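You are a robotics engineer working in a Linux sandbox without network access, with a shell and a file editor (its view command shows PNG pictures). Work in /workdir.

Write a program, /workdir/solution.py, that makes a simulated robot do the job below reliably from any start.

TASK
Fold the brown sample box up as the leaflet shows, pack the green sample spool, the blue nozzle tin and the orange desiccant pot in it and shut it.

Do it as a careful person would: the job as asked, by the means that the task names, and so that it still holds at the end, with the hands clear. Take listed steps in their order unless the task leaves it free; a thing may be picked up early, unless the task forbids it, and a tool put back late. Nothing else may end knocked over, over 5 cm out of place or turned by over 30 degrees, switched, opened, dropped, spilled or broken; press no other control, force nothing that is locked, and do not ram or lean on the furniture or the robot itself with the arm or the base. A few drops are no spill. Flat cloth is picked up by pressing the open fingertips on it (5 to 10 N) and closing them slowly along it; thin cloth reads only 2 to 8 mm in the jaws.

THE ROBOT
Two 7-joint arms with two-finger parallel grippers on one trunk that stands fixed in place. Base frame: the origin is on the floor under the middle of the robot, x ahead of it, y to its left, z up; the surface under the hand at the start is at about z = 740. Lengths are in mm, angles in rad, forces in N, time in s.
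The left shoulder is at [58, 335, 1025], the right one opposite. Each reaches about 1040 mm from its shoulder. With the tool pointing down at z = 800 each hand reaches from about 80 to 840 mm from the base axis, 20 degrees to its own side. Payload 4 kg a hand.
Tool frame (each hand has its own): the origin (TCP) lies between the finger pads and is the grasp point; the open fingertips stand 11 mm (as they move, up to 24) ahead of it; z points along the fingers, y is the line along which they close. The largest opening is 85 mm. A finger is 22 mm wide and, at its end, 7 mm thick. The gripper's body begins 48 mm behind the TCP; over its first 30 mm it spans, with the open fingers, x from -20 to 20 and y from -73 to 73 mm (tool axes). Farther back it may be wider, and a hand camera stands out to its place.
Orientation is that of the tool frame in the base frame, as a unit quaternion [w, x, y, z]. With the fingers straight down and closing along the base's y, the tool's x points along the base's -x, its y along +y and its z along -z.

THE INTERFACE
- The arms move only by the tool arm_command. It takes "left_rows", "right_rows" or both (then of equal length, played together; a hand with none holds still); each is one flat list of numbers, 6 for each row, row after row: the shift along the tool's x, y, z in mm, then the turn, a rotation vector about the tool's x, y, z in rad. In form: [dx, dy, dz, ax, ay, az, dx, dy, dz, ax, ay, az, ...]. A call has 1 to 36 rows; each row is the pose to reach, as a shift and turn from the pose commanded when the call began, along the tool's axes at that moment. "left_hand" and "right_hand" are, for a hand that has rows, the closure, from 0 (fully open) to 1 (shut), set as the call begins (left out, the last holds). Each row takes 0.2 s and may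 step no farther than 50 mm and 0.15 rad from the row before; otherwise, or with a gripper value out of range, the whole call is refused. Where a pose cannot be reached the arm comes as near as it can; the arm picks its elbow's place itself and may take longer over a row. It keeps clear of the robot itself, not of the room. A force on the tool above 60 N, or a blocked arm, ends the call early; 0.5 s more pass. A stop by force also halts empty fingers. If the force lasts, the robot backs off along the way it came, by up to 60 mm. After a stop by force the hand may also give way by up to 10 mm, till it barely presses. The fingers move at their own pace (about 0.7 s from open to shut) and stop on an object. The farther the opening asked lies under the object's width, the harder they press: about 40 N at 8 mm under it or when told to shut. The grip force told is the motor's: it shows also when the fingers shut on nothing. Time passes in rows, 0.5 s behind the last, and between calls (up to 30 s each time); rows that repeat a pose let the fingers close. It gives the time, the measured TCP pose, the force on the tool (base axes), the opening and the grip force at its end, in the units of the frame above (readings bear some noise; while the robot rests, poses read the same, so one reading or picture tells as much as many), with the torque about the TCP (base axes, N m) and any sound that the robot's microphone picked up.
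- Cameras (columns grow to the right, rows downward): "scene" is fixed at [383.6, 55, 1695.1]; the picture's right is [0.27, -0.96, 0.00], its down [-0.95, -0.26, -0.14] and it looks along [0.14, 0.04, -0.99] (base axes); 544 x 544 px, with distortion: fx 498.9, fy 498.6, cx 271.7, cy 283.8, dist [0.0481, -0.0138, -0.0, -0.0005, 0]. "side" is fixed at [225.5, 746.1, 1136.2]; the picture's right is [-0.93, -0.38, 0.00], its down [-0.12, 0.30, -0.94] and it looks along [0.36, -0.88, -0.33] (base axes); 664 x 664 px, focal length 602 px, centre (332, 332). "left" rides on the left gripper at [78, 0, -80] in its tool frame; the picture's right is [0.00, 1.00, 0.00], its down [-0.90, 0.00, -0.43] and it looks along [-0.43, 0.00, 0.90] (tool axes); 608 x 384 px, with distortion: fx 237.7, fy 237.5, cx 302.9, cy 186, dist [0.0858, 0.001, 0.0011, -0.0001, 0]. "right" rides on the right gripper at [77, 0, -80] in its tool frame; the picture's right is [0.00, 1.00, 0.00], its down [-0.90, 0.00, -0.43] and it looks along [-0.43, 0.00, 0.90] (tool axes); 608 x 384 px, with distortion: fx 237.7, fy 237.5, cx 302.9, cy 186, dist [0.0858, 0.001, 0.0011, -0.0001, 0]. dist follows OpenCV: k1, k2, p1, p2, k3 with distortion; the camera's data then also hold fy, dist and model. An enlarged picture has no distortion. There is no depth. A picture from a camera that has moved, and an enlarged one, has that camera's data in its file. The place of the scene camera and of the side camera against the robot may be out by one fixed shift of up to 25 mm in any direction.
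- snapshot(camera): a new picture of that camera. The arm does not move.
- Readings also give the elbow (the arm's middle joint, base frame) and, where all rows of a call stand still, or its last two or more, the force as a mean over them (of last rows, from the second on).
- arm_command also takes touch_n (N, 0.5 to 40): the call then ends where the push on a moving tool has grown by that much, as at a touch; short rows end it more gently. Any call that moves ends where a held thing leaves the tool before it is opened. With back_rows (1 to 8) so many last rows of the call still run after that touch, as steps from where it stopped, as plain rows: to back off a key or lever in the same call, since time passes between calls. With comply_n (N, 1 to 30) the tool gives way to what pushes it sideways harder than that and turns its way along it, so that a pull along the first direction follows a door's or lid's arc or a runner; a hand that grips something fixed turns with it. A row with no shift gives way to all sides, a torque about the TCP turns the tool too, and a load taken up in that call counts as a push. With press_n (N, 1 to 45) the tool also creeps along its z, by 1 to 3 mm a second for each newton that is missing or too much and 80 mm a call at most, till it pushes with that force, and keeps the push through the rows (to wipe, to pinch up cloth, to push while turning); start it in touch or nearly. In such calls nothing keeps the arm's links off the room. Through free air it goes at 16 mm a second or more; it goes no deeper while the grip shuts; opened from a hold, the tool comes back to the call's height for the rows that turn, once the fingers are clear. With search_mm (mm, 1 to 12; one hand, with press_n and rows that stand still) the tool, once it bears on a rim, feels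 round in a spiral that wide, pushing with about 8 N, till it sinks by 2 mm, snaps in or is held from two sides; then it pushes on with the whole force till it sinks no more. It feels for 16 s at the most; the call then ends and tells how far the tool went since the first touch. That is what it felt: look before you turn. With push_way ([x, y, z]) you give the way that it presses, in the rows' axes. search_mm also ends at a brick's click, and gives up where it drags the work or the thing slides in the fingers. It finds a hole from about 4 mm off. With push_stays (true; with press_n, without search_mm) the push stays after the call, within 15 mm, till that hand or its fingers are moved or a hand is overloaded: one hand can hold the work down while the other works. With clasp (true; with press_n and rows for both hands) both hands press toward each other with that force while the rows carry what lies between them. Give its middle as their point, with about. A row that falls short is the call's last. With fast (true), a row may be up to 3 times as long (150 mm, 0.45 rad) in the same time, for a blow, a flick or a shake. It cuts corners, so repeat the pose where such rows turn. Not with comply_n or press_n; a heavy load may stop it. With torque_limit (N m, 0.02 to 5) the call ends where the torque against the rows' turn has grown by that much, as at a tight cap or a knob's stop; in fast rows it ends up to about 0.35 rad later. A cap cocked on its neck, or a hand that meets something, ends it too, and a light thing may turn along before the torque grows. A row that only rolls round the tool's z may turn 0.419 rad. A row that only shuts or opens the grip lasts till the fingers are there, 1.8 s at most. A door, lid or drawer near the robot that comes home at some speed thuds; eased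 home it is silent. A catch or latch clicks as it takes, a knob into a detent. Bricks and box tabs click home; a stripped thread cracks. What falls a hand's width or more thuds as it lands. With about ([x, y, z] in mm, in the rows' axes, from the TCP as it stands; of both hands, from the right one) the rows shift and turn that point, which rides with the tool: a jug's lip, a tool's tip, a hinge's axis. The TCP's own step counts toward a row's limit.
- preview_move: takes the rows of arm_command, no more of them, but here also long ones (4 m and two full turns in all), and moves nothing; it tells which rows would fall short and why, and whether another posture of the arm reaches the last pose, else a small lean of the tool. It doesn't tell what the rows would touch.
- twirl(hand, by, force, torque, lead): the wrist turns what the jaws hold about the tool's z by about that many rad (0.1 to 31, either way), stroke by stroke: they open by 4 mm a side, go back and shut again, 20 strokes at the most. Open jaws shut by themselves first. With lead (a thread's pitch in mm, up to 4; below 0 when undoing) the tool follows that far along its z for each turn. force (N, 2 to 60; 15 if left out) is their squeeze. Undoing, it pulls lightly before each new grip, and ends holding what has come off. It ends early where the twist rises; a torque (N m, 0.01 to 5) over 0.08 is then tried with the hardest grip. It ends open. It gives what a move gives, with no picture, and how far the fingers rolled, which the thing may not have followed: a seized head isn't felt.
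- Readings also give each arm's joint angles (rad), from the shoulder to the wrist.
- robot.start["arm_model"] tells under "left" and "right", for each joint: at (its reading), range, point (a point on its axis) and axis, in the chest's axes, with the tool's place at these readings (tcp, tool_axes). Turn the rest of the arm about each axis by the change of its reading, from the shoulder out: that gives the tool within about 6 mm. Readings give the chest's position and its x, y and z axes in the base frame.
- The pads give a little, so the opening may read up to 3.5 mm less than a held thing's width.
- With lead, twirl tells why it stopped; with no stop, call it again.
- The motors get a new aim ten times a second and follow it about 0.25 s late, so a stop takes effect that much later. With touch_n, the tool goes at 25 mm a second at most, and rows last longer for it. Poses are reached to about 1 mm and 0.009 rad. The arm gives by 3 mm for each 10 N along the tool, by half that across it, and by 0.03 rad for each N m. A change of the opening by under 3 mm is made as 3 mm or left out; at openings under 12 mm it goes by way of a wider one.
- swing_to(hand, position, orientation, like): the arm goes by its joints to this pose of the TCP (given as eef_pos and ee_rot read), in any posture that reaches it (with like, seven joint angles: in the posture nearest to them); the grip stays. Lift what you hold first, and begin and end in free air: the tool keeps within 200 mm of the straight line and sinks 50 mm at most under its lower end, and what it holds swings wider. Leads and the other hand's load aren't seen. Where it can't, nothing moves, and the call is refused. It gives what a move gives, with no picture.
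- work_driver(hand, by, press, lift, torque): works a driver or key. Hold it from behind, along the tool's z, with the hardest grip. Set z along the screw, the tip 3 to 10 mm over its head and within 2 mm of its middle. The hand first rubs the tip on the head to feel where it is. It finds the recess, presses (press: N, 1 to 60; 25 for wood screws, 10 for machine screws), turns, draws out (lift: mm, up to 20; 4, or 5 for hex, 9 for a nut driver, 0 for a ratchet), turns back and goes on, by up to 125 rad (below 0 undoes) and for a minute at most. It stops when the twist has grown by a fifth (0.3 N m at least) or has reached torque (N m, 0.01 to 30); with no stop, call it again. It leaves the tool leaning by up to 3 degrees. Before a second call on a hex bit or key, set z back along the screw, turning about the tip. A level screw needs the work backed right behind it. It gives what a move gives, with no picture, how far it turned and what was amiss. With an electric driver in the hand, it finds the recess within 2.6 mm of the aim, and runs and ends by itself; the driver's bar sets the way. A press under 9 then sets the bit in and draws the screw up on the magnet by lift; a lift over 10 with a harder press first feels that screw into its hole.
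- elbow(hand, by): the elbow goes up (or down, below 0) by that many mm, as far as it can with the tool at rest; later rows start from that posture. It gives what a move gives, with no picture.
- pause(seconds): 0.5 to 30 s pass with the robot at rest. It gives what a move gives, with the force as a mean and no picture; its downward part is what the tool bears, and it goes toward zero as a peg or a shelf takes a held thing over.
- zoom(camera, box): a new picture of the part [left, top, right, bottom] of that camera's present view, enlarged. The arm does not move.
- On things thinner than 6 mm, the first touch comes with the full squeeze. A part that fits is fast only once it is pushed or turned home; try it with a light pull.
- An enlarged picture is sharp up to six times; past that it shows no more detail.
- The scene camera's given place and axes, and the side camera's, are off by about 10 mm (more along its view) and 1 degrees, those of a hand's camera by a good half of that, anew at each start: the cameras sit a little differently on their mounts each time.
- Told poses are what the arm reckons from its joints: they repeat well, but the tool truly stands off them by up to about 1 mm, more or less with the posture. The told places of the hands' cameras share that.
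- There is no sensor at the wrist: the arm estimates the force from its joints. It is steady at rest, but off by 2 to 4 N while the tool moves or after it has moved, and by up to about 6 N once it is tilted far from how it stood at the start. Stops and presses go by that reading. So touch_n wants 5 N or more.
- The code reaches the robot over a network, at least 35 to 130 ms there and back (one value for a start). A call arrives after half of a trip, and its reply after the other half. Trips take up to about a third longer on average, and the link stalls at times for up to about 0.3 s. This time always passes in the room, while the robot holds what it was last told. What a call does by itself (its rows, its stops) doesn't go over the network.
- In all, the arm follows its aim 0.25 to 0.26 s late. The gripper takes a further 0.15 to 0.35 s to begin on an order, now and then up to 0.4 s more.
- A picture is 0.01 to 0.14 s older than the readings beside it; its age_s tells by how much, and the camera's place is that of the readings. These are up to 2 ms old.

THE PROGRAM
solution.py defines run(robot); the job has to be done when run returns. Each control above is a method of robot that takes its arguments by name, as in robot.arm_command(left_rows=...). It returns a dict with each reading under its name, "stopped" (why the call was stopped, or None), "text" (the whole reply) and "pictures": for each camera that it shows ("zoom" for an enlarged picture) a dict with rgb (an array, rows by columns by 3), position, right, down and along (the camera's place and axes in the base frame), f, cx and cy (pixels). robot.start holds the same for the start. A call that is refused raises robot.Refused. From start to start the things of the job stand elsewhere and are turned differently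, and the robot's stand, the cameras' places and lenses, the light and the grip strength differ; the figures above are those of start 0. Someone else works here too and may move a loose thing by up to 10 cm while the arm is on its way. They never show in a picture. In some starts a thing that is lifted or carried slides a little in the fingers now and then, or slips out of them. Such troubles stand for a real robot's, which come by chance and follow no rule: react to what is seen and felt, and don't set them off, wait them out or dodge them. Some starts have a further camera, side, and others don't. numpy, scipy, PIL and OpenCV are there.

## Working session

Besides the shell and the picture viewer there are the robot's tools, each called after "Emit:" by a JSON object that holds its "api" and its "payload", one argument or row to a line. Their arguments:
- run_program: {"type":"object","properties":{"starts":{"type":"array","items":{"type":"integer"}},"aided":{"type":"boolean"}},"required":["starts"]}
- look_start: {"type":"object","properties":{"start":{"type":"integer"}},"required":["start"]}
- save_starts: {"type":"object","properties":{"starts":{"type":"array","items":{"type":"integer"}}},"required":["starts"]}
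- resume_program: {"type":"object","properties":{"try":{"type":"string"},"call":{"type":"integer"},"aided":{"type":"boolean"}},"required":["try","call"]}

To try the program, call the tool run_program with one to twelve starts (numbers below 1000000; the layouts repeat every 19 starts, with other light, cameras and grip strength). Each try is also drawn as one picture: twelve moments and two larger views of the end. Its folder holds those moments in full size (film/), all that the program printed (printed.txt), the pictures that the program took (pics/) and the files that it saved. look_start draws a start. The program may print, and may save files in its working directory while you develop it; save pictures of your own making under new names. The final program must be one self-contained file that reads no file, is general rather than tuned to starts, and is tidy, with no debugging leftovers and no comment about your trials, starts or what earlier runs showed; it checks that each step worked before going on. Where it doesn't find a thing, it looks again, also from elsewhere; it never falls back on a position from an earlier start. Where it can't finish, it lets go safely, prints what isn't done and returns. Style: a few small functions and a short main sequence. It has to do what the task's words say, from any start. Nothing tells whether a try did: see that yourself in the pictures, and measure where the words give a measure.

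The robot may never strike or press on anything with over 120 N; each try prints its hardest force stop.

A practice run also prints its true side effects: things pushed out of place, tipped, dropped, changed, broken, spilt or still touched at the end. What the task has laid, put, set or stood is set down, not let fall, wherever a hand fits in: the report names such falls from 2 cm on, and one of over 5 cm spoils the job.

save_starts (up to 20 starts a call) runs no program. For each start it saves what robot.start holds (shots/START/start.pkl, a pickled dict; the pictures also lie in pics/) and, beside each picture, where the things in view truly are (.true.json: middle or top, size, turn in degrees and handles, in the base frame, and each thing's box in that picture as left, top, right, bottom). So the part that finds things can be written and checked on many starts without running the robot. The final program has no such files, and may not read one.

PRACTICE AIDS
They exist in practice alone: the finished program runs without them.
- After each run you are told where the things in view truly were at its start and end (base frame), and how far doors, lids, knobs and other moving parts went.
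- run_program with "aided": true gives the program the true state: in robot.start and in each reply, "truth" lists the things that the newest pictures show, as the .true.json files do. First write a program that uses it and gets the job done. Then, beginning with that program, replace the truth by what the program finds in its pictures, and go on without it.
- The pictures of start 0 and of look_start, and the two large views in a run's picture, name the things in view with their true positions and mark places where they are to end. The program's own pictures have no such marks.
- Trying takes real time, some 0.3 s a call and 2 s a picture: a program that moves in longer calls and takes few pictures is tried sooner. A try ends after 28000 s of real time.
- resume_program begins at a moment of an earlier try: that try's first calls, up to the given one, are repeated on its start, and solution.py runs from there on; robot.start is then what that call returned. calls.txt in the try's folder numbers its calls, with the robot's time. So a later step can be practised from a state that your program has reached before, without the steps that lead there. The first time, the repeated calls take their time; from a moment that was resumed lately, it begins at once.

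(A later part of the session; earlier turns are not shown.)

Emit:
{"api": "run_program", "payload": {
  "starts": [85,86,87,88,89,90,92,93,94,102,103,110]
}}

```text
start 85: the program ran to its end; ended at 671 s after 354 calls; force stops 0; side effects: none; picture: runs/125_start85/film.png
truly, at the start (base frame, mm): brown sample box middle [507.0, 125.0, 741.0], turned -20.0 degrees; green sample spool middle [349.0, 320.0, 752.0], turned -43.0 degrees; brown sample box inside top [507.0, 127.0, 743.0], turned -20.0 degrees; blue nozzle tin middle [317.0, -98.0, 750.0], turned -50.0 degrees; orange desiccant pot middle [389.0, -45.0, 754.0], turned -169.0 degrees; brown sample box right front ear middle [581.0, 1.0, 741.0], turned to -0.0 degrees (shut 90.0, open 0.0); brown sample box inner wall middle [460.0, -4.0, 741.0], turned to 0.0 degrees (shut 90.0, open 0.0); brown sample box wall top middle [468.0, 18.0, 741.0], turned to -0.0 degrees (shut 90.0, open 0.0); brown sample box lid flap middle [594.0, 364.0, 741.0], turned to 0.0 degrees (shut 90.0, open 0.0); brown sample box front wall middle [476.0, 41.0, 741.0], turned to -0.0 degrees (shut 90.0, open 0.0); brown sample box left lid wing middle [471.0, 326.0, 741.0], turned to 0.0 degrees (shut 90.0, open 0.0); brown sample box lid middle [567.0, 289.0, 741.0], turned to 0.0 degrees (shut 90.0, open 0.0); brown sample box right side middle [612.0, 86.0, 741.0], turned to 0.0 degrees (shut 90.0, open 0.0); yellow cloth middle [513.0, 629.0, 758.0], its own corners [[441.0, 699.0, 743.0], [511.0, 622.0, 743.0], [638.0, 584.0, 743.0], [444.0, 616.0, 743.0]], 25% lying open; brown sample box left back ear middle [432.0, 247.0, 741.0], turned to 0.0 degrees (shut 90.0, open 0.0); brown sample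 box left front ear middle [370.0, 77.0, 741.0], turned to -0.0 degrees (shut 90.0, open 0.0)
truly, at the end (base frame, mm): brown sample box middle [443.0, -17.0, 741.0], turned 1.0 degrees; green sample spool middle [395.0, -7.0, 755.0], turned -27.0 degrees; brown sample box inside top [443.0, -15.0, 743.0], turned 1.0 degrees; blue nozzle tin middle [491.0, -8.0, 753.0], turned -88.0 degrees; orange desiccant pot middle [445.0, 6.0, 757.0], turned -153.0 degrees; planet carrier middle [569.0, -446.0, 758.0], turned -81.0 degrees; ring gear middle [529.0, -572.0, 754.0], turned -108.0 degrees; yellow cloth middle [513.0, 629.0, 758.0], its own corners [[441.0, 699.0, 743.0], [511.0, 622.0, 743.0], [638.0, 584.0, 743.0], [444.0, 616.0, 743.0]], 25% lying open; brown sample box left front ear middle [378.0, -84.0, 762.0], turned to 89.5 degrees (shut 90.0, open 0.0); brown sample box wall top middle [444.0, -83.0, 782.0], turned to 91.2 degrees (shut 90.0, open 0.0); brown sample box front wall middle [444.0, -87.0, 762.0], turned to 89.3 degrees (shut 90.0, open 0.0); brown sample box inner wall middle [444.0, -79.0, 762.0], turned to 87.8 degrees (shut 90.0, open 0.0); brown sample box lid flap middle [444.0, -75.0, 765.0], turned to 85.7 degrees (shut 90.0, open 0.0); brown sample box right front ear middle [510.0, -82.0, 762.0], turned to 89.5 degrees (shut 90.0, open 0.0); brown sample box left back ear middle [373.0, 47.0, 762.0], turned to 89.3 degrees (shut 90.0, open 0.0); brown sample box back wall middle [441.0, 53.0, 762.0], turned to 87.0 degrees (shut 90.0, open 0.0)
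truly, parts that move: brown sample box right front ear turns from 90 (shut) to 0 (open) degrees: -0 at the start, -27.9 to 146.1 on the way, 89.5 at the end; brown sample box inner wall turns from 90 (shut) to 0 (open) degrees: 0 at the start, 0 to 108.9 on the way, 87.8 at the end; brown sample box wall top turns from 90 (shut) to 0 (open) degrees: -0 at the start, -0 to 97.7 on the way, 91.2 at the end; brown sample box lid flap turns from 90 (shut) to 0 (open) degrees: 0 at the start, 0 to 102.6 on the way, 85.7 at the end; brown sample box front wall turns from 90 (shut) to 0 (open) degrees: -0 at the start, -0.1 to 90.8 on the way, 89.3 at the end; brown sample box left lid wing turns from 90 (shut) to 0 (open) degrees: 0 at the start, 0 to 159.2 on the way, 93.5 at the end; brown sample box lid turns from 90 (shut) to 0 (open) degrees: 0 at the start, -5.4 to 93.7 on the way, 93.7 at the end; brown sample box right side turns from 90 (shut) to 0 (open) degrees: 0 at the start, 0 to 146.5 on the way, 89.1 at the end
The box is folded, packed and shut.

start 86: the program ran to its end; ended at 667 s after 359 calls; force stops 0; side effects: none; picture: runs/125_start86/film.png
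truly, at the start (base frame, mm): brown sample box middle [417.0, 4.0, 741.0], turned -88.0 degrees; green sample spool middle [490.0, 235.0, 752.0], turned 70.0 degrees; brown sample box inside top [419.0, 4.0, 743.0], turned -88.0 degrees; blue nozzle tin middle [339.0, -200.0, 750.0], turned 106.0 degrees; orange desiccant pot middle [449.0, -205.0, 754.0], turned -25.0 degrees; brown sample box left side middle [413.0, 116.0, 741.0], turned to 0.0 degrees (shut 90.0, open 0.0); brown sample box left back ear middle [502.0, 119.0, 741.0], turned to 0.0 degrees (shut 90.0, open 0.0); brown sample box left front ear middle [322.0, 113.0, 741.0], turned to -0.0 degrees (shut 90.0, open 0.0); brown sample box right side middle [421.0, -108.0, 741.0], turned to 0.0 degrees (shut 90.0, open 0.0); brown sample box left lid wing middle [590.0, 112.0, 741.0], turned to 0.0 degrees (shut 90.0, open 0.0); brown sample box right front ear middle [329.0, -111.0, 741.0], turned to -0.0 degrees (shut 90.0, open 0.0); brown sample box back wall middle [507.0, 7.0, 741.0], turned to -0.0 degrees (shut 90.0, open 0.0); brown sample box right back ear middle [510.0, -105.0, 741.0], turned to 0.0 degrees (shut 90.0, open 0.0); brown sample box front wall middle [327.0, 1.0, 741.0], turned to -0.0 degrees (shut 90.0, open 0.0); brown sample box wall top middle [303.0, 0.0, 741.0], turned to -0.0 degrees (shut 90.0, open 0.0); brown sample box lid middle [591.0, 10.0, 741.0], turned to -0.0 degrees (shut 90.0, open 0.0)
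truly, at the end (base frame, mm): brown sample box middle [490.0, -42.0, 741.0], turned 0.0 degrees; green sample spool middle [445.0, -32.0, 755.0], turned 159.0 degrees; brown sample box inside top [490.0, -41.0, 743.0], turned 0.0 degrees; blue nozzle tin middle [537.0, -35.0, 753.0], turned 90.0 degrees; orange desiccant pot middle [496.0, -21.0, 757.0], turned 65.0 degrees; yellow cloth middle [512.0, 529.0, 758.0], its own corners [[441.0, 600.0, 743.0], [511.0, 522.0, 743.0], [637.0, 484.0, 743.0], [444.0, 516.0, 743.0]], 25% lying open; planet carrier middle [569.0, -546.0, 758.0], turned -81.0 degrees; brown sample box left front ear middle [425.0, -109.0, 762.0], turned to 89.5 degrees (shut 90.0, open 0.0); brown sample box wall top middle [491.0, -108.0, 782.0], turned to 91.7 degrees (shut 90.0, open 0.0); ring gear middle [529.0, -672.0, 754.0], turned -108.0 degrees; brown sample box front wall middle [491.0, -112.0, 762.0], turned to 89.3 degrees (shut 90.0, open 0.0); brown sample box inner wall middle [491.0, -105.0, 762.0], turned to 87.3 degrees (shut 90.0, open 0.0); brown sample box lid flap middle [491.0, -100.0, 764.0], turned to 85.5 degrees (shut 90.0, open 0.0); brown sample box right front ear middle [557.0, -108.0, 762.0], turned to 89.5 degrees (shut 90.0, open 0.0); brown sample box left side middle [399.0, -43.0, 762.0], turned to 90.0 degrees (shut 90.0, open 0.0); brown sample box left lid wing middle [403.0, -38.0, 766.0], turned to 89.2 degrees (shut 90.0, open 0.0)
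truly, parts that move: brown sample box left side turns from 90 (shut) to 0 (open) degrees: 0 at the start, 0 to 154.8 on the way, 90 at the end; brown sample box left back ear turns from 90 (shut) to 0 (open) degrees: 0 at the start, -59.9 to 151.4 on the way, 89.3 at the end; brown sample box left front ear turns from 90 (shut) to 0 (open) degrees: -0 at the start, -60 to 150.1 on the way, 89.5 at the end; brown sample box right side turns from 90 (shut) to 0 (open) degrees: 0 at the start, 0 to 153.1 on the way, 90.2 at the end; brown sample box left lid wing turns from 90 (shut) to 0 (open) degrees: 0 at the start, -0.1 to 160.9 on the way, 89.2 at the end; brown sample box right front ear turns from 90 (shut) to 0 (open) degrees: -0 at the start, -54.1 to 149.8 on the way, 89.5 at the end; brown sample box back wall turns from 90 (shut) to 0 (open) degrees: -0 at the start, -0.5 to 90.7 on the way, 87 at the end; brown sample box right back ear turns from 90 (shut) to 0 (open) degrees: 0 at the start, -54.1 to 150.7 on the way, 89.3 at the end
The box is folded, packed and shut.

start 87: the program ran to its end; ended at 668 s after 353 calls; force stops 0; side effects: none; picture: runs/125_start87/film.png
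truly, at the start (base frame, mm): brown sample box middle [530.0, -15.0, 741.0], turned -107.0 degrees; green sample spool middle [443.0, 282.0, 752.0], turned -112.0 degrees; brown sample box inside top [532.0, -15.0, 743.0], turned -107.0 degrees; blue nozzle tin middle [447.0, -209.0, 750.0], turned 177.0 degrees; orange desiccant pot middle [569.0, -226.0, 754.0], turned 66.0 degrees; brown sample box left front ear middle [475.0, 119.0, 741.0], turned to -0.0 degrees (shut 90.0, open 0.0); brown sample box left side middle [563.0, 93.0, 741.0], turned to 0.0 degrees (shut 90.0, open 0.0); brown sample box left back ear middle [648.0, 66.0, 741.0], turned to 0.0 degrees (shut 90.0, open 0.0); brown sample box front wall middle [444.0, 11.0, 741.0], turned to -0.0 degrees (shut 90.0, open 0.0); brown sample box wall top middle [421.0, 18.0, 741.0], turned to -0.0 degrees (shut 90.0, open 0.0); brown sample box inner wall middle [399.0, 25.0, 741.0], turned to 0.0 degrees (shut 90.0, open 0.0); brown sample box right side middle [497.0, -122.0, 741.0], turned to 0.0 degrees (shut 90.0, open 0.0); brown sample box right back ear middle [583.0, -148.0, 741.0], turned to 0.0 degrees (shut 90.0, open 0.0); brown sample box right front ear middle [410.0, -95.0, 741.0], turned to -0.0 degrees (shut 90.0, open 0.0); brown sample box back wall middle [616.0, -41.0, 741.0], turned to -0.0 degrees (shut 90.0, open 0.0); brown sample box right lid wing middle [670.0, -164.0, 741.0], turned to 0.0 degrees (shut 90.0, open 0.0)
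truly, at the end (base frame, mm): brown sample box middle [487.0, -44.0, 741.0], turned 1.0 degrees; green sample spool middle [442.0, -33.0, 755.0], turned -53.0 degrees; brown sample box inside top [487.0, -42.0, 743.0], turned 1.0 degrees; blue nozzle tin middle [538.0, -37.0, 753.0], turned -91.0 degrees; orange desiccant pot middle [495.0, -20.0, 757.0], turned 170.0 degrees; brown sample box left front ear middle [422.0, -111.0, 762.0], turned to 89.5 degrees (shut 90.0, open 0.0); yellow cloth middle [612.0, 529.0, 758.0], its own corners [[541.0, 600.0, 743.0], [611.0, 522.0, 743.0], [737.0, 484.0, 743.0], [544.0, 516.0, 743.0]], 25% lying open; brown sample box wall top middle [488.0, -110.0, 782.0], turned to 91.3 degrees (shut 90.0, open 0.0); brown sample box front wall middle [488.0, -113.0, 762.0], turned to 89.3 degrees (shut 90.0, open 0.0); brown sample box inner wall middle [488.0, -106.0, 762.0], turned to 87.8 degrees (shut 90.0, open 0.0); brown sample box lid flap middle [488.0, -102.0, 765.0], turned to 85.9 degrees (shut 90.0, open 0.0); brown sample box right front ear middle [554.0, -109.0, 762.0], turned to 89.5 degrees (shut 90.0, open 0.0); brown sample box left side middle [396.0, -45.0, 762.0], turned to 89.7 degrees (shut 90.0, open 0.0); brown sample box left lid wing middle [400.0, -41.0, 767.0], turned to 90.1 degrees (shut 90.0, open 0.0); planet carrier middle [669.0, -546.0, 758.0], turned -81.0 degrees; brown sample box lid middle [487.0, -37.0, 782.0], turned to 93.5 degrees (shut 90.0, open 0.0)
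truly, parts that move: brown sample box left front ear turns from 90 (shut) to 0 (open) degrees: -0 at the start, -58.3 to 142.7 on the way, 89.5 at the end; brown sample box left side turns from 90 (shut) to 0 (open) degrees: 0 at the start, 0 to 154.4 on the way, 89.7 at the end; brown sample box left back ear turns from 90 (shut) to 0 (open) degrees: 0 at the start, -58.3 to 143.5 on the way, 89.3 at the end; brown sample box front wall turns from 90 (shut) to 0 (open) degrees: -0 at the start, -0.2 to 90.7 on the way, 89.3 at the end; brown sample box wall top turns from 90 (shut) to 0 (open) degrees: -0 at the start, -0 to 96.6 on the way, 91.3 at the end; brown sample box inner wall turns from 90 (shut) to 0 (open) degrees: 0 at the start, 0 to 109.1 on the way, 87.8 at the end; brown sample box right side turns from 90 (shut) to 0 (open) degrees: 0 at the start, 0 to 152.4 on the way, 90.2 at the end; brown sample box right back ear turns from 90 (shut) to 0 (open) degrees: 0 at the start, -51.4 to 153.1 on the way, 89.3 at the end
The box is folded, packed and shut.

start 88: the program ran to its end; ended at 719 s after 384 calls; force stops 0; side effects: none; picture: runs/125_start88/film.png
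truly, at the start (base frame, mm): brown sample box middle [520.0, 80.0, 741.0], turned -94.0 degrees; green sample spool middle [473.0, 338.0, 752.0], turned -23.0 degrees; brown sample box inside top [521.0, 80.0, 743.0], turned -94.0 degrees; blue nozzle tin middle [523.0, -150.0, 750.0], turned -20.0 degrees; orange desiccant pot middle [645.0, -144.0, 754.0], turned -12.0 degrees; brown sample box right side middle [511.0, -32.0, 741.0], turned to 0.0 degrees (shut 90.0, open 0.0); brown sample box left front ear middle [437.0, 198.0, 741.0], turned to -0.0 degrees (shut 90.0, open 0.0); brown sample box left side middle [528.0, 192.0, 741.0], turned to 0.0 degrees (shut 90.0, open 0.0); brown sample box right back ear middle [600.0, -38.0, 741.0], turned to 0.0 degrees (shut 90.0, open 0.0); brown sample box right front ear middle [420.0, -25.0, 741.0], turned to -0.0 degrees (shut 90.0, open 0.0); brown sample box left back ear middle [617.0, 185.0, 741.0], turned to 0.0 degrees (shut 90.0, open 0.0); brown sample box front wall middle [430.0, 86.0, 741.0], turned to -0.0 degrees (shut 90.0, open 0.0); brown sample box right lid wing middle [688.0, -35.0, 741.0], turned to 0.0 degrees (shut 90.0, open 0.0); brown sample box wall top middle [406.0, 88.0, 741.0], turned to -0.0 degrees (shut 90.0, open 0.0); brown sample box inner wall middle [383.0, 90.0, 741.0], turned to -0.0 degrees (shut 90.0, open 0.0); brown sample box back wall middle [609.0, 73.0, 741.0], turned to -0.0 degrees (shut 90.0, open 0.0)
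truly, at the end (base frame, mm): brown sample box middle [514.0, -45.0, 741.0], turned 1.0 degrees; green sample spool middle [465.0, -35.0, 755.0], turned 60.0 degrees; brown sample box inside top [514.0, -43.0, 743.0], turned 1.0 degrees; blue nozzle tin middle [563.0, -39.0, 753.0], turned 91.0 degrees; orange desiccant pot middle [519.0, -24.0, 757.0], turned 93.0 degrees; brown sample box left front ear middle [449.0, -111.0, 762.0], turned to 89.5 degrees (shut 90.0, open 0.0); brown sample box wall top middle [515.0, -111.0, 782.0], turned to 91.6 degrees (shut 90.0, open 0.0); brown sample box front wall middle [515.0, -114.0, 762.0], turned to 89.3 degrees (shut 90.0, open 0.0); brown sample box inner wall middle [515.0, -107.0, 762.0], turned to 87.4 degrees (shut 90.0, open 0.0); brown sample box lid flap middle [515.0, -102.0, 765.0], turned to 85.6 degrees (shut 90.0, open 0.0); brown sample box left side middle [422.0, -46.0, 762.0], turned to 90.1 degrees (shut 90.0, open 0.0); brown sample box left lid wing middle [427.0, -41.0, 766.0], turned to 89.3 degrees (shut 90.0, open 0.0); yellow cloth middle [662.0, 579.0, 758.0], its own corners [[591.0, 650.0, 743.0], [661.0, 572.0, 743.0], [787.0, 534.0, 743.0], [594.0, 566.0, 743.0]], 25% lying open; brown sample box right front ear middle [580.0, -110.0, 762.0], turned to 89.5 degrees (shut 90.0, open 0.0); brown sample box lid middle [514.0, -38.0, 782.0], turned to 93.7 degrees (shut 90.0, open 0.0); brown sample box left back ear middle [445.0, 20.0, 762.0], turned to 89.3 degrees (shut 90.0, open 0.0)
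truly, parts that move: brown sample box right side turns from 90 (shut) to 0 (open) degrees: 0 at the start, 0 to 153.1 on the way, 90.2 at the end; brown sample box left front ear turns from 90 (shut) to 0 (open) degrees: -0 at the start, -60.3 to 143.5 on the way, 89.5 at the end; brown sample box left side turns from 90 (shut) to 0 (open) degrees: 0 at the start, 0 to 155 on the way, 90.1 at the end; brown sample box right back ear turns from 90 (shut) to 0 (open) degrees: 0 at the start, -53.8 to 152.4 on the way, 89.3 at the end; brown sample box right front ear turns from 90 (shut) to 0 (open) degrees: -0 at the start, -53.8 to 150.5 on the way, 89.5 at the end; brown sample box left back ear turns from 90 (shut) to 0 (open) degrees: 0 at the start, -60.2 to 145 on the way, 89.3 at the end; brown sample box front wall turns from 90 (shut) to 0 (open) degrees: -0 at the start, -0.1 to 90.7 on the way, 89.3 at the end; brown sample box right lid wing turns from 90 (shut) to 0 (open) degrees: 0 at the start, 0 to 162.1 on the way, 95 at the end
Pack: stopped in row 5 (left hand): the held thing left the tool; the commanded pose is now the measured one
The box is folded, packed and shut.

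start 89: the program ran to its end; ended at 694 s after 392 calls; force stops 0; side effects: none; picture: runs/125_start89/film.png
truly, at the start (base frame, mm): brown sample box middle [610.0, 81.0, 741.0], turned 90.0 degrees; green sample spool middle [614.0, 296.0, 752.0], turned -156.0 degrees; brown sample box inside top [609.0, 81.0, 743.0], turned 90.0 degrees; blue nozzle tin middle [452.0, -97.0, 750.0], turned -45.0 degrees; orange desiccant pot middle [634.0, -103.0, 754.0], turned 87.0 degrees; brown sample box left lid wing middle [433.0, -21.0, 741.0], turned to 0.0 degrees (shut 90.0, open 0.0); brown sample box left back ear middle [521.0, -31.0, 741.0], turned to 0.0 degrees (shut 90.0, open 0.0); brown sample box right back ear middle [522.0, 193.0, 741.0], turned to 0.0 degrees (shut 90.0, open 0.0); brown sample box right lid wing middle [434.0, 184.0, 741.0], turned to 0.0 degrees (shut 90.0, open 0.0); brown sample box left side middle [610.0, -32.0, 741.0], turned to 0.0 degrees (shut 90.0, open 0.0); brown sample box right side middle [611.0, 193.0, 741.0], turned to 0.0 degrees (shut 90.0, open 0.0); brown sample box lid middle [436.0, 81.0, 741.0], turned to -0.0 degrees (shut 90.0, open 0.0); brown sample box back wall middle [521.0, 81.0, 741.0], turned to -0.0 degrees (shut 90.0, open 0.0); brown sample box lid flap middle [356.0, 82.0, 741.0], turned to -0.0 degrees (shut 90.0, open 0.0); brown sample box right front ear middle [702.0, 192.0, 741.0], turned to -0.0 degrees (shut 90.0, open 0.0); brown sample box left front ear middle [701.0, -32.0, 741.0], turned to -0.0 degrees (shut 90.0, open 0.0)
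truly, at the end (base frame, mm): brown sample box middle [490.0, -43.0, 741.0], turned 2.0 degrees; green sample spool middle [441.0, -35.0, 755.0], turned 116.0 degrees; brown sample box inside top [490.0, -42.0, 743.0], turned 2.0 degrees; blue nozzle tin middle [538.0, -34.0, 753.0], turned -88.0 degrees; orange desiccant pot middle [490.0, -21.0, 757.0], turned -16.0 degrees; brown sample box left front ear middle [426.0, -111.0, 762.0], turned to 89.5 degrees (shut 90.0, open 0.0); brown sample box wall top middle [492.0, -109.0, 782.0], turned to 92.4 degrees (shut 90.0, open 0.0); brown sample box front wall middle [492.0, -113.0, 762.0], turned to 89.3 degrees (shut 90.0, open 0.0); ring gear middle [629.0, -572.0, 754.0], turned -108.0 degrees; brown sample box inner wall middle [492.0, -106.0, 762.0], turned to 86.6 degrees (shut 90.0, open 0.0); brown sample box lid flap middle [492.0, -101.0, 765.0], turned to 85.8 degrees (shut 90.0, open 0.0); planet carrier middle [669.0, -446.0, 758.0], turned -81.0 degrees; brown sample box left side middle [398.0, -46.0, 762.0], turned to 89.7 degrees (shut 90.0, open 0.0); yellow cloth middle [613.0, 629.0, 758.0], its own corners [[541.0, 699.0, 743.0], [611.0, 622.0, 743.0], [738.0, 584.0, 743.0], [544.0, 616.0, 743.0]], 25% lying open; brown sample box right front ear middle [557.0, -107.0, 762.0], turned to 89.5 degrees (shut 90.0, open 0.0); brown sample box left lid wing middle [403.0, -41.0, 767.0], turned to 90.4 degrees (shut 90.0, open 0.0)
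truly, parts that move: brown sample box left lid wing turns from 90 (shut) to 0 (open) degrees: 0 at the start, 0 to 158.4 on the way, 90.4 at the end; brown sample box left back ear turns from 90 (shut) to 0 (open) degrees: 0 at the start, -53.2 to 148.5 on the way, 89.3 at the end; brown sample box right back ear turns from 90 (shut) to 0 (open) degrees: 0 at the start, -55.2 to 145.9 on the way, 89.3 at the end; brown sample box right lid wing turns from 90 (shut) to 0 (open) degrees: 0 at the start, 0 to 159.8 on the way, 93.8 at the end; brown sample box left side turns from 90 (shut) to 0 (open) degrees: 0 at the start, 0 to 153 on the way, 89.7 at the end; brown sample box right side turns from 90 (shut) to 0 (open) degrees: 0 at the start, 0 to 153.5 on the way, 90.4 at the end; brown sample box lid turns from 90 (shut) to 0 (open) degrees: -0 at the start, -0.4 to 93.6 on the way, 93.6 at the end; brown sample box back wall turns from 90 (shut) to 0 (open) degrees: -0 at the start, -0.3 to 90.7 on the way, 86.8 at the end
The box is folded, packed and shut.

start 90: the program ran to its end; ended at 668 s after 369 calls; force stops 0; side effects: none; picture: runs/125_start90/film.png
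truly, at the start (base frame, mm): brown sample box middle [509.0, 13.0, 741.0], turned -95.0 degrees; green sample spool middle [618.0, 219.0, 752.0], turned 55.0 degrees; brown sample box inside top [511.0, 13.0, 743.0], turned -95.0 degrees; blue nozzle tin middle [605.0, -210.0, 750.0], turned 27.0 degrees; orange desiccant pot middle [648.0, -140.0, 754.0], turned 178.0 degrees; brown sample box left side middle [519.0, 125.0, 741.0], turned to 0.0 degrees (shut 90.0, open 0.0); brown sample box left front ear middle [428.0, 133.0, 741.0], turned to -0.0 degrees (shut 90.0, open 0.0); brown sample box left back ear middle [608.0, 117.0, 741.0], turned to 0.0 degrees (shut 90.0, open 0.0); brown sample box front wall middle [420.0, 21.0, 741.0], turned to -0.0 degrees (shut 90.0, open 0.0); brown sample box right front ear middle [408.0, -90.0, 741.0], turned to -0.0 degrees (shut 90.0, open 0.0); brown sample box wall top middle [396.0, 24.0, 741.0], turned to -0.0 degrees (shut 90.0, open 0.0); brown sample box inner wall middle [372.0, 26.0, 741.0], turned to -0.0 degrees (shut 90.0, open 0.0); brown sample box right side middle [499.0, -98.0, 741.0], turned to 0.0 degrees (shut 90.0, open 0.0); brown sample box left lid wing middle [694.0, 99.0, 741.0], turned to 0.0 degrees (shut 90.0, open 0.0); brown sample box back wall middle [598.0, 5.0, 741.0], turned to -0.0 degrees (shut 90.0, open 0.0); brown sample box right back ear middle [588.0, -106.0, 741.0], turned to 0.0 degrees (shut 90.0, open 0.0)
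truly, at the end (base frame, mm): brown sample box middle [493.0, -43.0, 741.0], turned 1.0 degrees; green sample spool middle [449.0, -33.0, 755.0], turned 159.0 degrees; brown sample box inside top [493.0, -41.0, 743.0], turned 1.0 degrees; blue nozzle tin middle [543.0, -35.0, 753.0], turned 90.0 degrees; orange desiccant pot middle [498.0, -20.0, 757.0], turned -93.0 degrees; brown sample box left front ear middle [428.0, -110.0, 762.0], turned to 89.5 degrees (shut 90.0, open 0.0); yellow cloth middle [612.0, 529.0, 758.0], its own corners [[541.0, 600.0, 743.0], [611.0, 522.0, 743.0], [737.0, 484.0, 743.0], [544.0, 516.0, 743.0]], 25% lying open; brown sample box wall top middle [494.0, -109.0, 782.0], turned to 91.8 degrees (shut 90.0, open 0.0); brown sample box front wall middle [494.0, -113.0, 762.0], turned to 89.3 degrees (shut 90.0, open 0.0); brown sample box inner wall middle [494.0, -105.0, 762.0], turned to 87.2 degrees (shut 90.0, open 0.0); brown sample box lid flap middle [494.0, -101.0, 762.0], turned to 84.6 degrees (shut 90.0, open 0.0); brown sample box left side middle [401.0, -45.0, 762.0], turned to 89.9 degrees (shut 90.0, open 0.0); brown sample box right front ear middle [560.0, -108.0, 762.0], turned to 89.5 degrees (shut 90.0, open 0.0); brown sample box left lid wing middle [406.0, -40.0, 765.0], turned to 89.2 degrees (shut 90.0, open 0.0); planet carrier middle [669.0, -546.0, 758.0], turned -81.0 degrees; brown sample box lid middle [493.0, -36.0, 780.0], turned to 94.8 degrees (shut 90.0, open 0.0)
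truly, parts that move: brown sample box left side turns from 90 (shut) to 0 (open) degrees: 0 at the start, 0 to 155.5 on the way, 89.9 at the end; brown sample box left front ear turns from 90 (shut) to 0 (open) degrees: -0 at the start, -62 to 144.9 on the way, 89.5 at the end; brown sample box left back ear turns from 90 (shut) to 0 (open) degrees: 0 at the start, -62 to 145.7 on the way, 89.3 at the end; brown sample box front wall turns from 90 (shut) to 0 (open) degrees: -0 at the start, -0.2 to 90.7 on the way, 89.3 at the end; brown sample box right front ear turns from 90 (shut) to 0 (open) degrees: -0 at the start, -54.8 to 150.4 on the way, 89.5 at the end; brown sample box wall top turns from 90 (shut) to 0 (open) degrees: -0 at the start, -0 to 97.8 on the way, 91.8 at the end; brown sample box inner wall turns from 90 (shut) to 0 (open) degrees: -0 at the start, -0.1 to 109.2 on the way, 87.2 at the end; brown sample box right side turns from 90 (shut) to 0 (open) degrees: 0 at the start, 0 to 153.3 on the way, 90.1 at the end
The box is folded, packed and shut.

start 92: the program ran to its end; ended at 678 s after 374 calls; force stops 0; side effects: none; picture: runs/125_start92/film.png
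truly, at the start (base frame, mm): brown sample box middle [452.0, -24.0, 741.0], turned 71.0 degrees; green sample spool middle [558.0, 200.0, 752.0], turned -115.0 degrees; brown sample box inside top [450.0, -23.0, 743.0], turned 71.0 degrees; blue nozzle tin middle [317.0, -205.0, 750.0], turned -99.0 degrees; orange desiccant pot middle [594.0, -218.0, 754.0], turned -19.0 degrees; brown sample box right side middle [489.0, 82.0, 741.0], turned to 0.0 degrees (shut 90.0, open 0.0); brown sample box right front ear middle [575.0, 52.0, 741.0], turned to -0.0 degrees (shut 90.0, open 0.0); brown sample box right back ear middle [405.0, 112.0, 741.0], turned to 0.0 degrees (shut 90.0, open 0.0); brown sample box left front ear middle [501.0, -160.0, 741.0], turned to -0.0 degrees (shut 90.0, open 0.0); brown sample box left side middle [415.0, -129.0, 741.0], turned to 0.0 degrees (shut 90.0, open 0.0); brown sample box right lid wing middle [319.0, 132.0, 741.0], turned to 0.0 degrees (shut 90.0, open 0.0); brown sample box front wall middle [537.0, -53.0, 741.0], turned to -0.0 degrees (shut 90.0, open 0.0); brown sample box back wall middle [367.0, 6.0, 741.0], turned to -0.0 degrees (shut 90.0, open 0.0); brown sample box wall top middle [559.0, -61.0, 741.0], turned to -0.0 degrees (shut 90.0, open 0.0); brown sample box inner wall middle [581.0, -69.0, 741.0], turned to -0.0 degrees (shut 90.0, open 0.0); brown sample box left back ear middle [331.0, -100.0, 741.0], turned to 0.0 degrees (shut 90.0, open 0.0)
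truly, at the end (base frame, mm): brown sample box middle [464.0, -41.0, 741.0], turned 0.0 degrees; green sample spool middle [419.0, -32.0, 755.0], turned 170.0 degrees; brown sample box inside top [464.0, -39.0, 743.0], turned 0.0 degrees; blue nozzle tin middle [512.0, -33.0, 753.0], turned 92.0 degrees; orange desiccant pot middle [467.0, -16.0, 757.0], turned -110.0 degrees; yellow cloth middle [512.0, 529.0, 758.0], its own corners [[441.0, 600.0, 743.0], [511.0, 522.0, 743.0], [637.0, 484.0, 743.0], [444.0, 516.0, 743.0]], 25% lying open; planet carrier middle [569.0, -546.0, 758.0], turned -81.0 degrees; brown sample box left front ear middle [398.0, -107.0, 762.0], turned to 89.5 degrees (shut 90.0, open 0.0); brown sample box wall top middle [464.0, -107.0, 782.0], turned to 92.3 degrees (shut 90.0, open 0.0); brown sample box front wall middle [464.0, -110.0, 762.0], turned to 89.3 degrees (shut 90.0, open 0.0); brown sample box inner wall middle [464.0, -103.0, 762.0], turned to 86.7 degrees (shut 90.0, open 0.0); ring gear middle [529.0, -672.0, 754.0], turned -108.0 degrees; brown sample box lid flap middle [464.0, -99.0, 764.0], turned to 85.4 degrees (shut 90.0, open 0.0); brown sample box right front ear middle [530.0, -107.0, 762.0], turned to 89.5 degrees (shut 90.0, open 0.0); brown sample box left side middle [373.0, -41.0, 762.0], turned to 89.6 degrees (shut 90.0, open 0.0); brown sample box left lid wing middle [377.0, -36.0, 766.0], turned to 90.9 degrees (shut 90.0, open 0.0)
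truly, parts that move: brown sample box right side turns from 90 (shut) to 0 (open) degrees: 0 at the start, 0 to 153 on the way, 90.1 at the end; brown sample box right front ear turns from 90 (shut) to 0 (open) degrees: -0 at the start, -53.6 to 143.8 on the way, 89.5 at the end; brown sample box right back ear turns from 90 (shut) to 0 (open) degrees: 0 at the start, -53.5 to 145.7 on the way, 89.3 at the end; brown sample box left front ear turns from 90 (shut) to 0 (open) degrees: -0 at the start, -55.9 to 154 on the way, 89.5 at the end; brown sample box left side turns from 90 (shut) to 0 (open) degrees: 0 at the start, 0 to 153.6 on the way, 89.6 at the end; brown sample box right lid wing turns from 90 (shut) to 0 (open) degrees: 0 at the start, 0 to 160.8 on the way, 94.5 at the end; brown sample box front wall turns from 90 (shut) to 0 (open) degrees: -0 at the start, -0.2 to 90.7 on the way, 89.3 at the end; brown sample box back wall turns from 90 (shut) to 0 (open) degrees: -0 at the start, -0.3 to 90.7 on the way, 86.9 at the end
The box is folded, packed and shut.

start 93: the program ran to its end; ended at 680 s after 377 calls; force stops 0; side effects: none; picture: runs/125_start93/film.png
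truly, at the start (base frame, mm): brown sample box middle [584.0, 142.0, 741.0], turned -89.0 degrees; green sample spool middle [589.0, 333.0, 752.0], turned 142.0 degrees; brown sample box inside top [586.0, 142.0, 743.0], turned -89.0 degrees; blue nozzle tin middle [570.0, -69.0, 750.0], turned 164.0 degrees; orange desiccant pot middle [666.0, -74.0, 754.0], turned -5.0 degrees; brown sample box left front ear middle [491.0, 252.0, 741.0], turned to -0.0 degrees (shut 90.0, open 0.0); brown sample box left side middle [582.0, 254.0, 741.0], turned to 0.0 degrees (shut 90.0, open 0.0); brown sample box wall top middle [470.0, 140.0, 741.0], turned to -0.0 degrees (shut 90.0, open 0.0); brown sample box front wall middle [494.0, 140.0, 741.0], turned to -0.0 degrees (shut 90.0, open 0.0); brown sample box inner wall middle [447.0, 140.0, 741.0], turned to 0.0 degrees (shut 90.0, open 0.0); brown sample box right front ear middle [494.0, 29.0, 741.0], turned to -0.0 degrees (shut 90.0, open 0.0); brown sample box right side middle [586.0, 30.0, 741.0], turned to 0.0 degrees (shut 90.0, open 0.0); brown sample box left back ear middle [672.0, 255.0, 741.0], turned to 0.0 degrees (shut 90.0, open 0.0); brown sample box back wall middle [674.0, 143.0, 741.0], turned to -0.0 degrees (shut 90.0, open 0.0); brown sample box right back ear middle [675.0, 31.0, 741.0], turned to 0.0 degrees (shut 90.0, open 0.0); brown sample box left lid wing middle [759.0, 247.0, 741.0], turned to 0.0 degrees (shut 90.0, open 0.0)
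truly, at the end (base frame, mm): brown sample box middle [515.0, -42.0, 741.0], turned 0.0 degrees; green sample spool middle [469.0, -31.0, 755.0], turned -128.0 degrees; brown sample box inside top [515.0, -41.0, 743.0], turned 0.0 degrees; blue nozzle tin middle [569.0, -36.0, 753.0], turned -92.0 degrees; orange desiccant pot middle [525.0, -20.0, 757.0], turned 69.0 degrees; brown sample box left front ear middle [449.0, -108.0, 762.0], turned to 89.5 degrees (shut 90.0, open 0.0); brown sample box wall top middle [515.0, -108.0, 783.0], turned to 88.2 degrees (shut 90.0, open 0.0); brown sample box front wall middle [515.0, -112.0, 762.0], turned to 89.3 degrees (shut 90.0, open 0.0); brown sample box inner wall middle [515.0, -105.0, 763.0], turned to 90.8 degrees (shut 90.0, open 0.0); brown sample box lid flap middle [515.0, -100.0, 764.0], turned to 85.4 degrees (shut 90.0, open 0.0); ring gear middle [679.0, -572.0, 754.0], turned -108.0 degrees; brown sample box left side middle [423.0, -42.0, 762.0], turned to 89.5 degrees (shut 90.0, open 0.0); brown sample box left lid wing middle [428.0, -38.0, 766.0], turned to 90.1 degrees (shut 90.0, open 0.0); brown sample box right front ear middle [581.0, -108.0, 762.0], turned to 89.5 degrees (shut 90.0, open 0.0); planet carrier middle [719.0, -446.0, 758.0], turned -81.0 degrees; brown sample box lid middle [515.0, -35.0, 781.0], turned to 94.0 degrees (shut 90.0, open 0.0)
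truly, parts that move: brown sample box left front ear turns from 90 (shut) to 0 (open) degrees: -0 at the start, -53.9 to 145.3 on the way, 89.5 at the end; brown sample box left side turns from 90 (shut) to 0 (open) degrees: 0 at the start, 0 to 153.1 on the way, 89.5 at the end; brown sample box wall top turns from 90 (shut) to 0 (open) degrees: -0 at the start, -0 to 97.8 on the way, 88.2 at the end; brown sample box front wall turns from 90 (shut) to 0 (open) degrees: -0 at the start, -0.1 to 90.7 on the way, 89.3 at the end; brown sample box inner wall turns from 90 (shut) to 0 (open) degrees: 0 at the start, 0 to 108.8 on the way, 90.8 at the end; brown sample box right front ear turns from 90 (shut) to 0 (open) degrees: -0 at the start, -51.9 to 146.3 on the way, 89.5 at the end; brown sample box right side turns from 90 (shut) to 0 (open) degrees: 0 at the start, 0 to 152.6 on the way, 90.2 at the end; brown sample box left back ear turns from 90 (shut) to 0 (open) degrees: 0 at the start, -53.9 to 143.4 on the way, 89.3 at the end
The box is folded, packed and shut.

start 94: the program ran to its end; ended at 688 s after 363 calls; force stops 0; side effects: none; picture: runs/125_start94/film.png
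truly, at the start (base frame, mm): brown sample box middle [546.0, 101.0, 741.0], turned -88.0 degrees; green sample spool middle [656.0, 259.0, 752.0], turned -142.0 degrees; brown sample box inside top [548.0, 102.0, 743.0], turned -88.0 degrees; blue nozzle tin middle [453.0, -133.0, 750.0], turned -108.0 degrees; orange desiccant pot middle [558.0, -108.0, 754.0], turned 159.0 degrees; brown sample box left side middle [542.0, 214.0, 741.0], turned to 0.0 degrees (shut 90.0, open 0.0); brown sample box left front ear middle [451.0, 211.0, 741.0], turned to -0.0 degrees (shut 90.0, open 0.0); brown sample box left back ear middle [631.0, 216.0, 741.0], turned to 0.0 degrees (shut 90.0, open 0.0); brown sample box right front ear middle [458.0, -13.0, 741.0], turned to -0.0 degrees (shut 90.0, open 0.0); brown sample box right side middle [549.0, -11.0, 741.0], turned to 0.0 degrees (shut 90.0, open 0.0); yellow cloth middle [612.0, 579.0, 758.0], its own corners [[541.0, 650.0, 743.0], [611.0, 572.0, 743.0], [737.0, 534.0, 743.0], [544.0, 566.0, 743.0]], 25% lying open; brown sample box left lid wing middle [719.0, 209.0, 741.0], turned to 0.0 degrees (shut 90.0, open 0.0); brown sample box front wall middle [456.0, 99.0, 741.0], turned to -0.0 degrees (shut 90.0, open 0.0); brown sample box wall top middle [432.0, 98.0, 741.0], turned to -0.0 degrees (shut 90.0, open 0.0); brown sample box back wall middle [636.0, 104.0, 741.0], turned to -0.0 degrees (shut 90.0, open 0.0); brown sample box inner wall middle [409.0, 97.0, 741.0], turned to 0.0 degrees (shut 90.0, open 0.0)
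truly, at the end (base frame, mm): brown sample box middle [494.0, -42.0, 741.0], turned 0.0 degrees; green sample spool middle [451.0, -30.0, 755.0], turned -52.0 degrees; brown sample box inside top [494.0, -41.0, 743.0], turned 0.0 degrees; blue nozzle tin middle [545.0, -35.0, 753.0], turned 89.0 degrees; orange desiccant pot middle [499.0, -20.0, 757.0], turned -97.0 degrees; brown sample box left front ear middle [428.0, -108.0, 762.0], turned to 89.5 degrees (shut 90.0, open 0.0); brown sample box wall top middle [494.0, -108.0, 782.0], turned to 92.1 degrees (shut 90.0, open 0.0); brown sample box front wall middle [494.0, -112.0, 762.0], turned to 89.3 degrees (shut 90.0, open 0.0); yellow cloth middle [612.0, 579.0, 758.0], its own corners [[541.0, 650.0, 743.0], [611.0, 572.0, 743.0], [737.0, 534.0, 743.0], [544.0, 566.0, 743.0]], 25% lying open; brown sample box inner wall middle [494.0, -104.0, 762.0], turned to 86.9 degrees (shut 90.0, open 0.0); brown sample box lid flap middle [494.0, -100.0, 766.0], turned to 86.0 degrees (shut 90.0, open 0.0); planet carrier middle [669.0, -496.0, 758.0], turned -81.0 degrees; brown sample box right front ear middle [560.0, -108.0, 762.0], turned to 89.5 degrees (shut 90.0, open 0.0); brown sample box left side middle [402.0, -42.0, 762.0], turned to 89.6 degrees (shut 90.0, open 0.0); brown sample box left lid wing middle [407.0, -38.0, 767.0], turned to 90.1 degrees (shut 90.0, open 0.0); brown sample box lid middle [494.0, -35.0, 782.0], turned to 93.3 degrees (shut 90.0, open 0.0)
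truly, parts that move: brown sample box left side turns from 90 (shut) to 0 (open) degrees: 0 at the start, 0 to 153.5 on the way, 89.6 at the end; brown sample box left front ear turns from 90 (shut) to 0 (open) degrees: -0 at the start, -55.4 to 146.2 on the way, 89.5 at the end; brown sample box left back ear turns from 90 (shut) to 0 (open) degrees: 0 at the start, -55.4 to 144.2 on the way, 89.3 at the end; brown sample box right front ear turns from 90 (shut) to 0 (open) degrees: -0 at the start, -55.8 to 151.4 on the way, 89.5 at the end; brown sample box right side turns from 90 (shut) to 0 (open) degrees: 0 at the start, 0 to 153.6 on the way, 90.4 at the end; brown sample box left lid wing turns from 90 (shut) to 0 (open) degrees: 0 at the start, 0 to 156.8 on the way, 90.1 at the end; brown sample box front wall turns from 90 (shut) to 0 (open) degrees: -0 at the start, -0.2 to 90.6 on the way, 89.3 at the end; brown sample box wall top turns from 90 (shut) to 0 (open) degrees: -0 at the start, -0.1 to 98.2 on the way, 92.1 at the end
The box is folded, packed and shut.

start 102: the program ran to its end; ended at 654 s after 341 calls; force stops 0; side effects: none; picture: runs/125_start102/film.png
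truly, at the start (base frame, mm): brown sample box middle [601.0, -5.0, 741.0], turned -81.0 degrees; green sample spool middle [617.0, 187.0, 752.0], turned 175.0 degrees; brown sample box inside top [603.0, -5.0, 743.0], turned -81.0 degrees; blue nozzle tin middle [484.0, -224.0, 750.0], turned 10.0 degrees; orange desiccant pot middle [632.0, -207.0, 754.0], turned 23.0 degrees; brown sample box right front ear middle [528.0, -130.0, 741.0], turned to -0.0 degrees (shut 90.0, open 0.0); brown sample box right side middle [618.0, -116.0, 741.0], turned to 0.0 degrees (shut 90.0, open 0.0); brown sample box wall top middle [489.0, -22.0, 741.0], turned to -0.0 degrees (shut 90.0, open 0.0); brown sample box inner wall middle [466.0, -26.0, 741.0], turned to 0.0 degrees (shut 90.0, open 0.0); brown sample box front wall middle [513.0, -19.0, 741.0], turned to -0.0 degrees (shut 90.0, open 0.0); brown sample box left front ear middle [494.0, 92.0, 741.0], turned to -0.0 degrees (shut 90.0, open 0.0); brown sample box right back ear middle [706.0, -102.0, 741.0], turned to 0.0 degrees (shut 90.0, open 0.0); brown sample box left side middle [584.0, 106.0, 741.0], turned to 0.0 degrees (shut 90.0, open 0.0); brown sample box left back ear middle [673.0, 119.0, 741.0], turned to 0.0 degrees (shut 90.0, open 0.0); brown sample box back wall middle [690.0, 8.0, 741.0], turned to -0.0 degrees (shut 90.0, open 0.0); brown sample box right lid wing middle [792.0, -80.0, 741.0], turned to 0.0 degrees (shut 90.0, open 0.0)
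truly, at the end (base frame, mm): brown sample box middle [515.0, -42.0, 741.0], turned 0.0 degrees; green sample spool middle [468.0, -32.0, 755.0], turned -110.0 degrees; brown sample box inside top [515.0, -41.0, 743.0], turned 0.0 degrees; blue nozzle tin middle [564.0, -36.0, 753.0], turned 89.0 degrees; orange desiccant pot middle [522.0, -21.0, 757.0], turned 99.0 degrees; brown sample box left front ear middle [450.0, -108.0, 762.0], turned to 89.5 degrees (shut 90.0, open 0.0); brown sample box wall top middle [516.0, -108.0, 782.0], turned to 91.5 degrees (shut 90.0, open 0.0); yellow cloth middle [663.0, 479.0, 758.0], its own corners [[591.0, 549.0, 743.0], [661.0, 472.0, 743.0], [788.0, 434.0, 743.0], [594.0, 466.0, 743.0]], 25% lying open; brown sample box front wall middle [516.0, -112.0, 762.0], turned to 89.3 degrees (shut 90.0, open 0.0); brown sample box inner wall middle [516.0, -104.0, 762.0], turned to 87.5 degrees (shut 90.0, open 0.0); brown sample box lid flap middle [516.0, -100.0, 760.0], turned to 83.7 degrees (shut 90.0, open 0.0); brown sample box left side middle [424.0, -43.0, 762.0], turned to 90.4 degrees (shut 90.0, open 0.0); brown sample box left lid wing middle [428.0, -37.0, 764.0], turned to 90.1 degrees (shut 90.0, open 0.0); brown sample box right front ear middle [582.0, -108.0, 762.0], turned to 89.5 degrees (shut 90.0, open 0.0); brown sample box lid middle [515.0, -35.0, 779.0], turned to 95.7 degrees (shut 90.0, open 0.0); brown sample box left back ear middle [447.0, 23.0, 762.0], turned to 89.3 degrees (shut 90.0, open 0.0)
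truly, parts that move: brown sample box right front ear turns from 90 (shut) to 0 (open) degrees: -0 at the start, -60.8 to 149.1 on the way, 89.5 at the end; brown sample box right side turns from 90 (shut) to 0 (open) degrees: 0 at the start, 0 to 155.2 on the way, 89.7 at the end; brown sample box wall top turns from 90 (shut) to 0 (open) degrees: -0 at the start, -0 to 98.6 on the way, 91.5 at the end; brown sample box inner wall turns from 90 (shut) to 0 (open) degrees: 0 at the start, 0 to 109.7 on the way, 87.5 at the end; brown sample box front wall turns from 90 (shut) to 0 (open) degrees: -0 at the start, -0.1 to 90.8 on the way, 89.3 at the end; brown sample box left front ear turns from 90 (shut) to 0 (open) degrees: -0 at the start, -56.7 to 141.9 on the way, 89.5 at the end; brown sample box right back ear turns from 90 (shut) to 0 (open) degrees: 0 at the start, -60.8 to 147.2 on the way, 89.3 at the end; brown sample box left side turns from 90 (shut) to 0 (open) degrees: 0 at the start, 0 to 153.9 on the way, 90.4 at the end
The box is folded, packed and shut.

start 103: the program ran to its end; ended at 494 s after 224 calls; force stops 0; side effects: none; picture: runs/125_start103/film.png
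truly, at the start (base frame, mm): brown sample box middle [595.0, 10.0, 742.0], turned 0.0 degrees; green sample spool middle [362.0, 5.0, 752.0], turned 90.0 degrees; brown sample box inside top [595.0, 12.0, 743.0], turned 0.0 degrees; blue nozzle tin middle [411.0, -289.0, 750.0], turned -151.0 degrees; orange desiccant pot middle [367.0, -93.0, 754.0], turned 97.0 degrees; brown sample box left back ear middle [483.0, 99.0, 742.0], turned to 0.0 degrees (shut 90.0, open 0.0); brown sample box left side middle [483.0, 10.0, 742.0], turned to -0.0 degrees (shut 90.0, open 0.0); brown sample box left lid wing middle [493.0, 187.0, 743.0], turned to 0.0 degrees (shut 90.0, open 0.0); brown sample box back wall middle [595.0, 100.0, 742.0], turned to 0.5 degrees (shut 90.0, open 0.0); brown sample box lid middle [595.0, 184.0, 743.0], turned to 0.2 degrees (shut 90.0, open 0.0); brown sample box inner wall middle [595.0, -127.0, 742.0], turned to 0.0 degrees (shut 90.0, open 0.0); brown sample box left front ear middle [483.0, -82.0, 742.0], turned to 0.0 degrees (shut 90.0, open 0.0); brown sample box wall top middle [595.0, -104.0, 742.0], turned to 0.0 degrees (shut 90.0, open 0.0); brown sample box lid flap middle [595.0, 264.0, 744.0], turned to -0.0 degrees (shut 90.0, open 0.0); brown sample box front wall middle [595.0, -80.0, 742.0], turned to 0.0 degrees (shut 90.0, open 0.0); brown sample box right back ear middle [707.0, 99.0, 742.0], turned to 0.0 degrees (shut 90.0, open 0.0)
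truly, at the end (base frame, mm): brown sample box middle [547.0, 16.0, 741.0], turned -5.0 degrees; green sample spool middle [500.0, 30.0, 755.0], turned 85.0 degrees; brown sample box inside top [547.0, 17.0, 743.0], turned -5.0 degrees; blue nozzle tin middle [598.0, 20.0, 753.0], turned -95.0 degrees; orange desiccant pot middle [367.0, -93.0, 754.0], turned 97.0 degrees; yellow cloth middle [563.0, 429.0, 758.0], its own corners [[491.0, 500.0, 743.0], [561.0, 422.0, 743.0], [688.0, 384.0, 743.0], [494.0, 416.0, 743.0]], 25% lying open; brown sample box left lid wing middle [460.0, 201.0, 743.0], turned to 0.1 degrees (shut 90.0, open 0.0); brown sample box lid flap middle [569.0, 269.0, 744.0], turned to -0.0 degrees (shut 90.0, open 0.0); brown sample box lid middle [562.0, 189.0, 743.0], turned to 0.2 degrees (shut 90.0, open 0.0); brown sample box left back ear middle [484.0, 84.0, 762.0], turned to 96.3 degrees (shut 90.0, open 0.0); brown sample box back wall middle [554.0, 105.0, 742.0], turned to 0.7 degrees (shut 90.0, open 0.0); planet carrier middle [619.0, -646.0, 758.0], turned -81.0 degrees; brown sample box left front ear middle [476.0, -44.0, 762.0], turned to 89.5 degrees (shut 90.0, open 0.0); brown sample box wall top middle [541.0, -50.0, 782.0], turned to 92.4 degrees (shut 90.0, open 0.0); brown sample box right lid wing middle [664.0, 183.0, 743.0], turned to 0.0 degrees (shut 90.0, open 0.0); brown sample box left side middle [456.0, 23.0, 762.0], turned to 90.4 degrees (shut 90.0, open 0.0)
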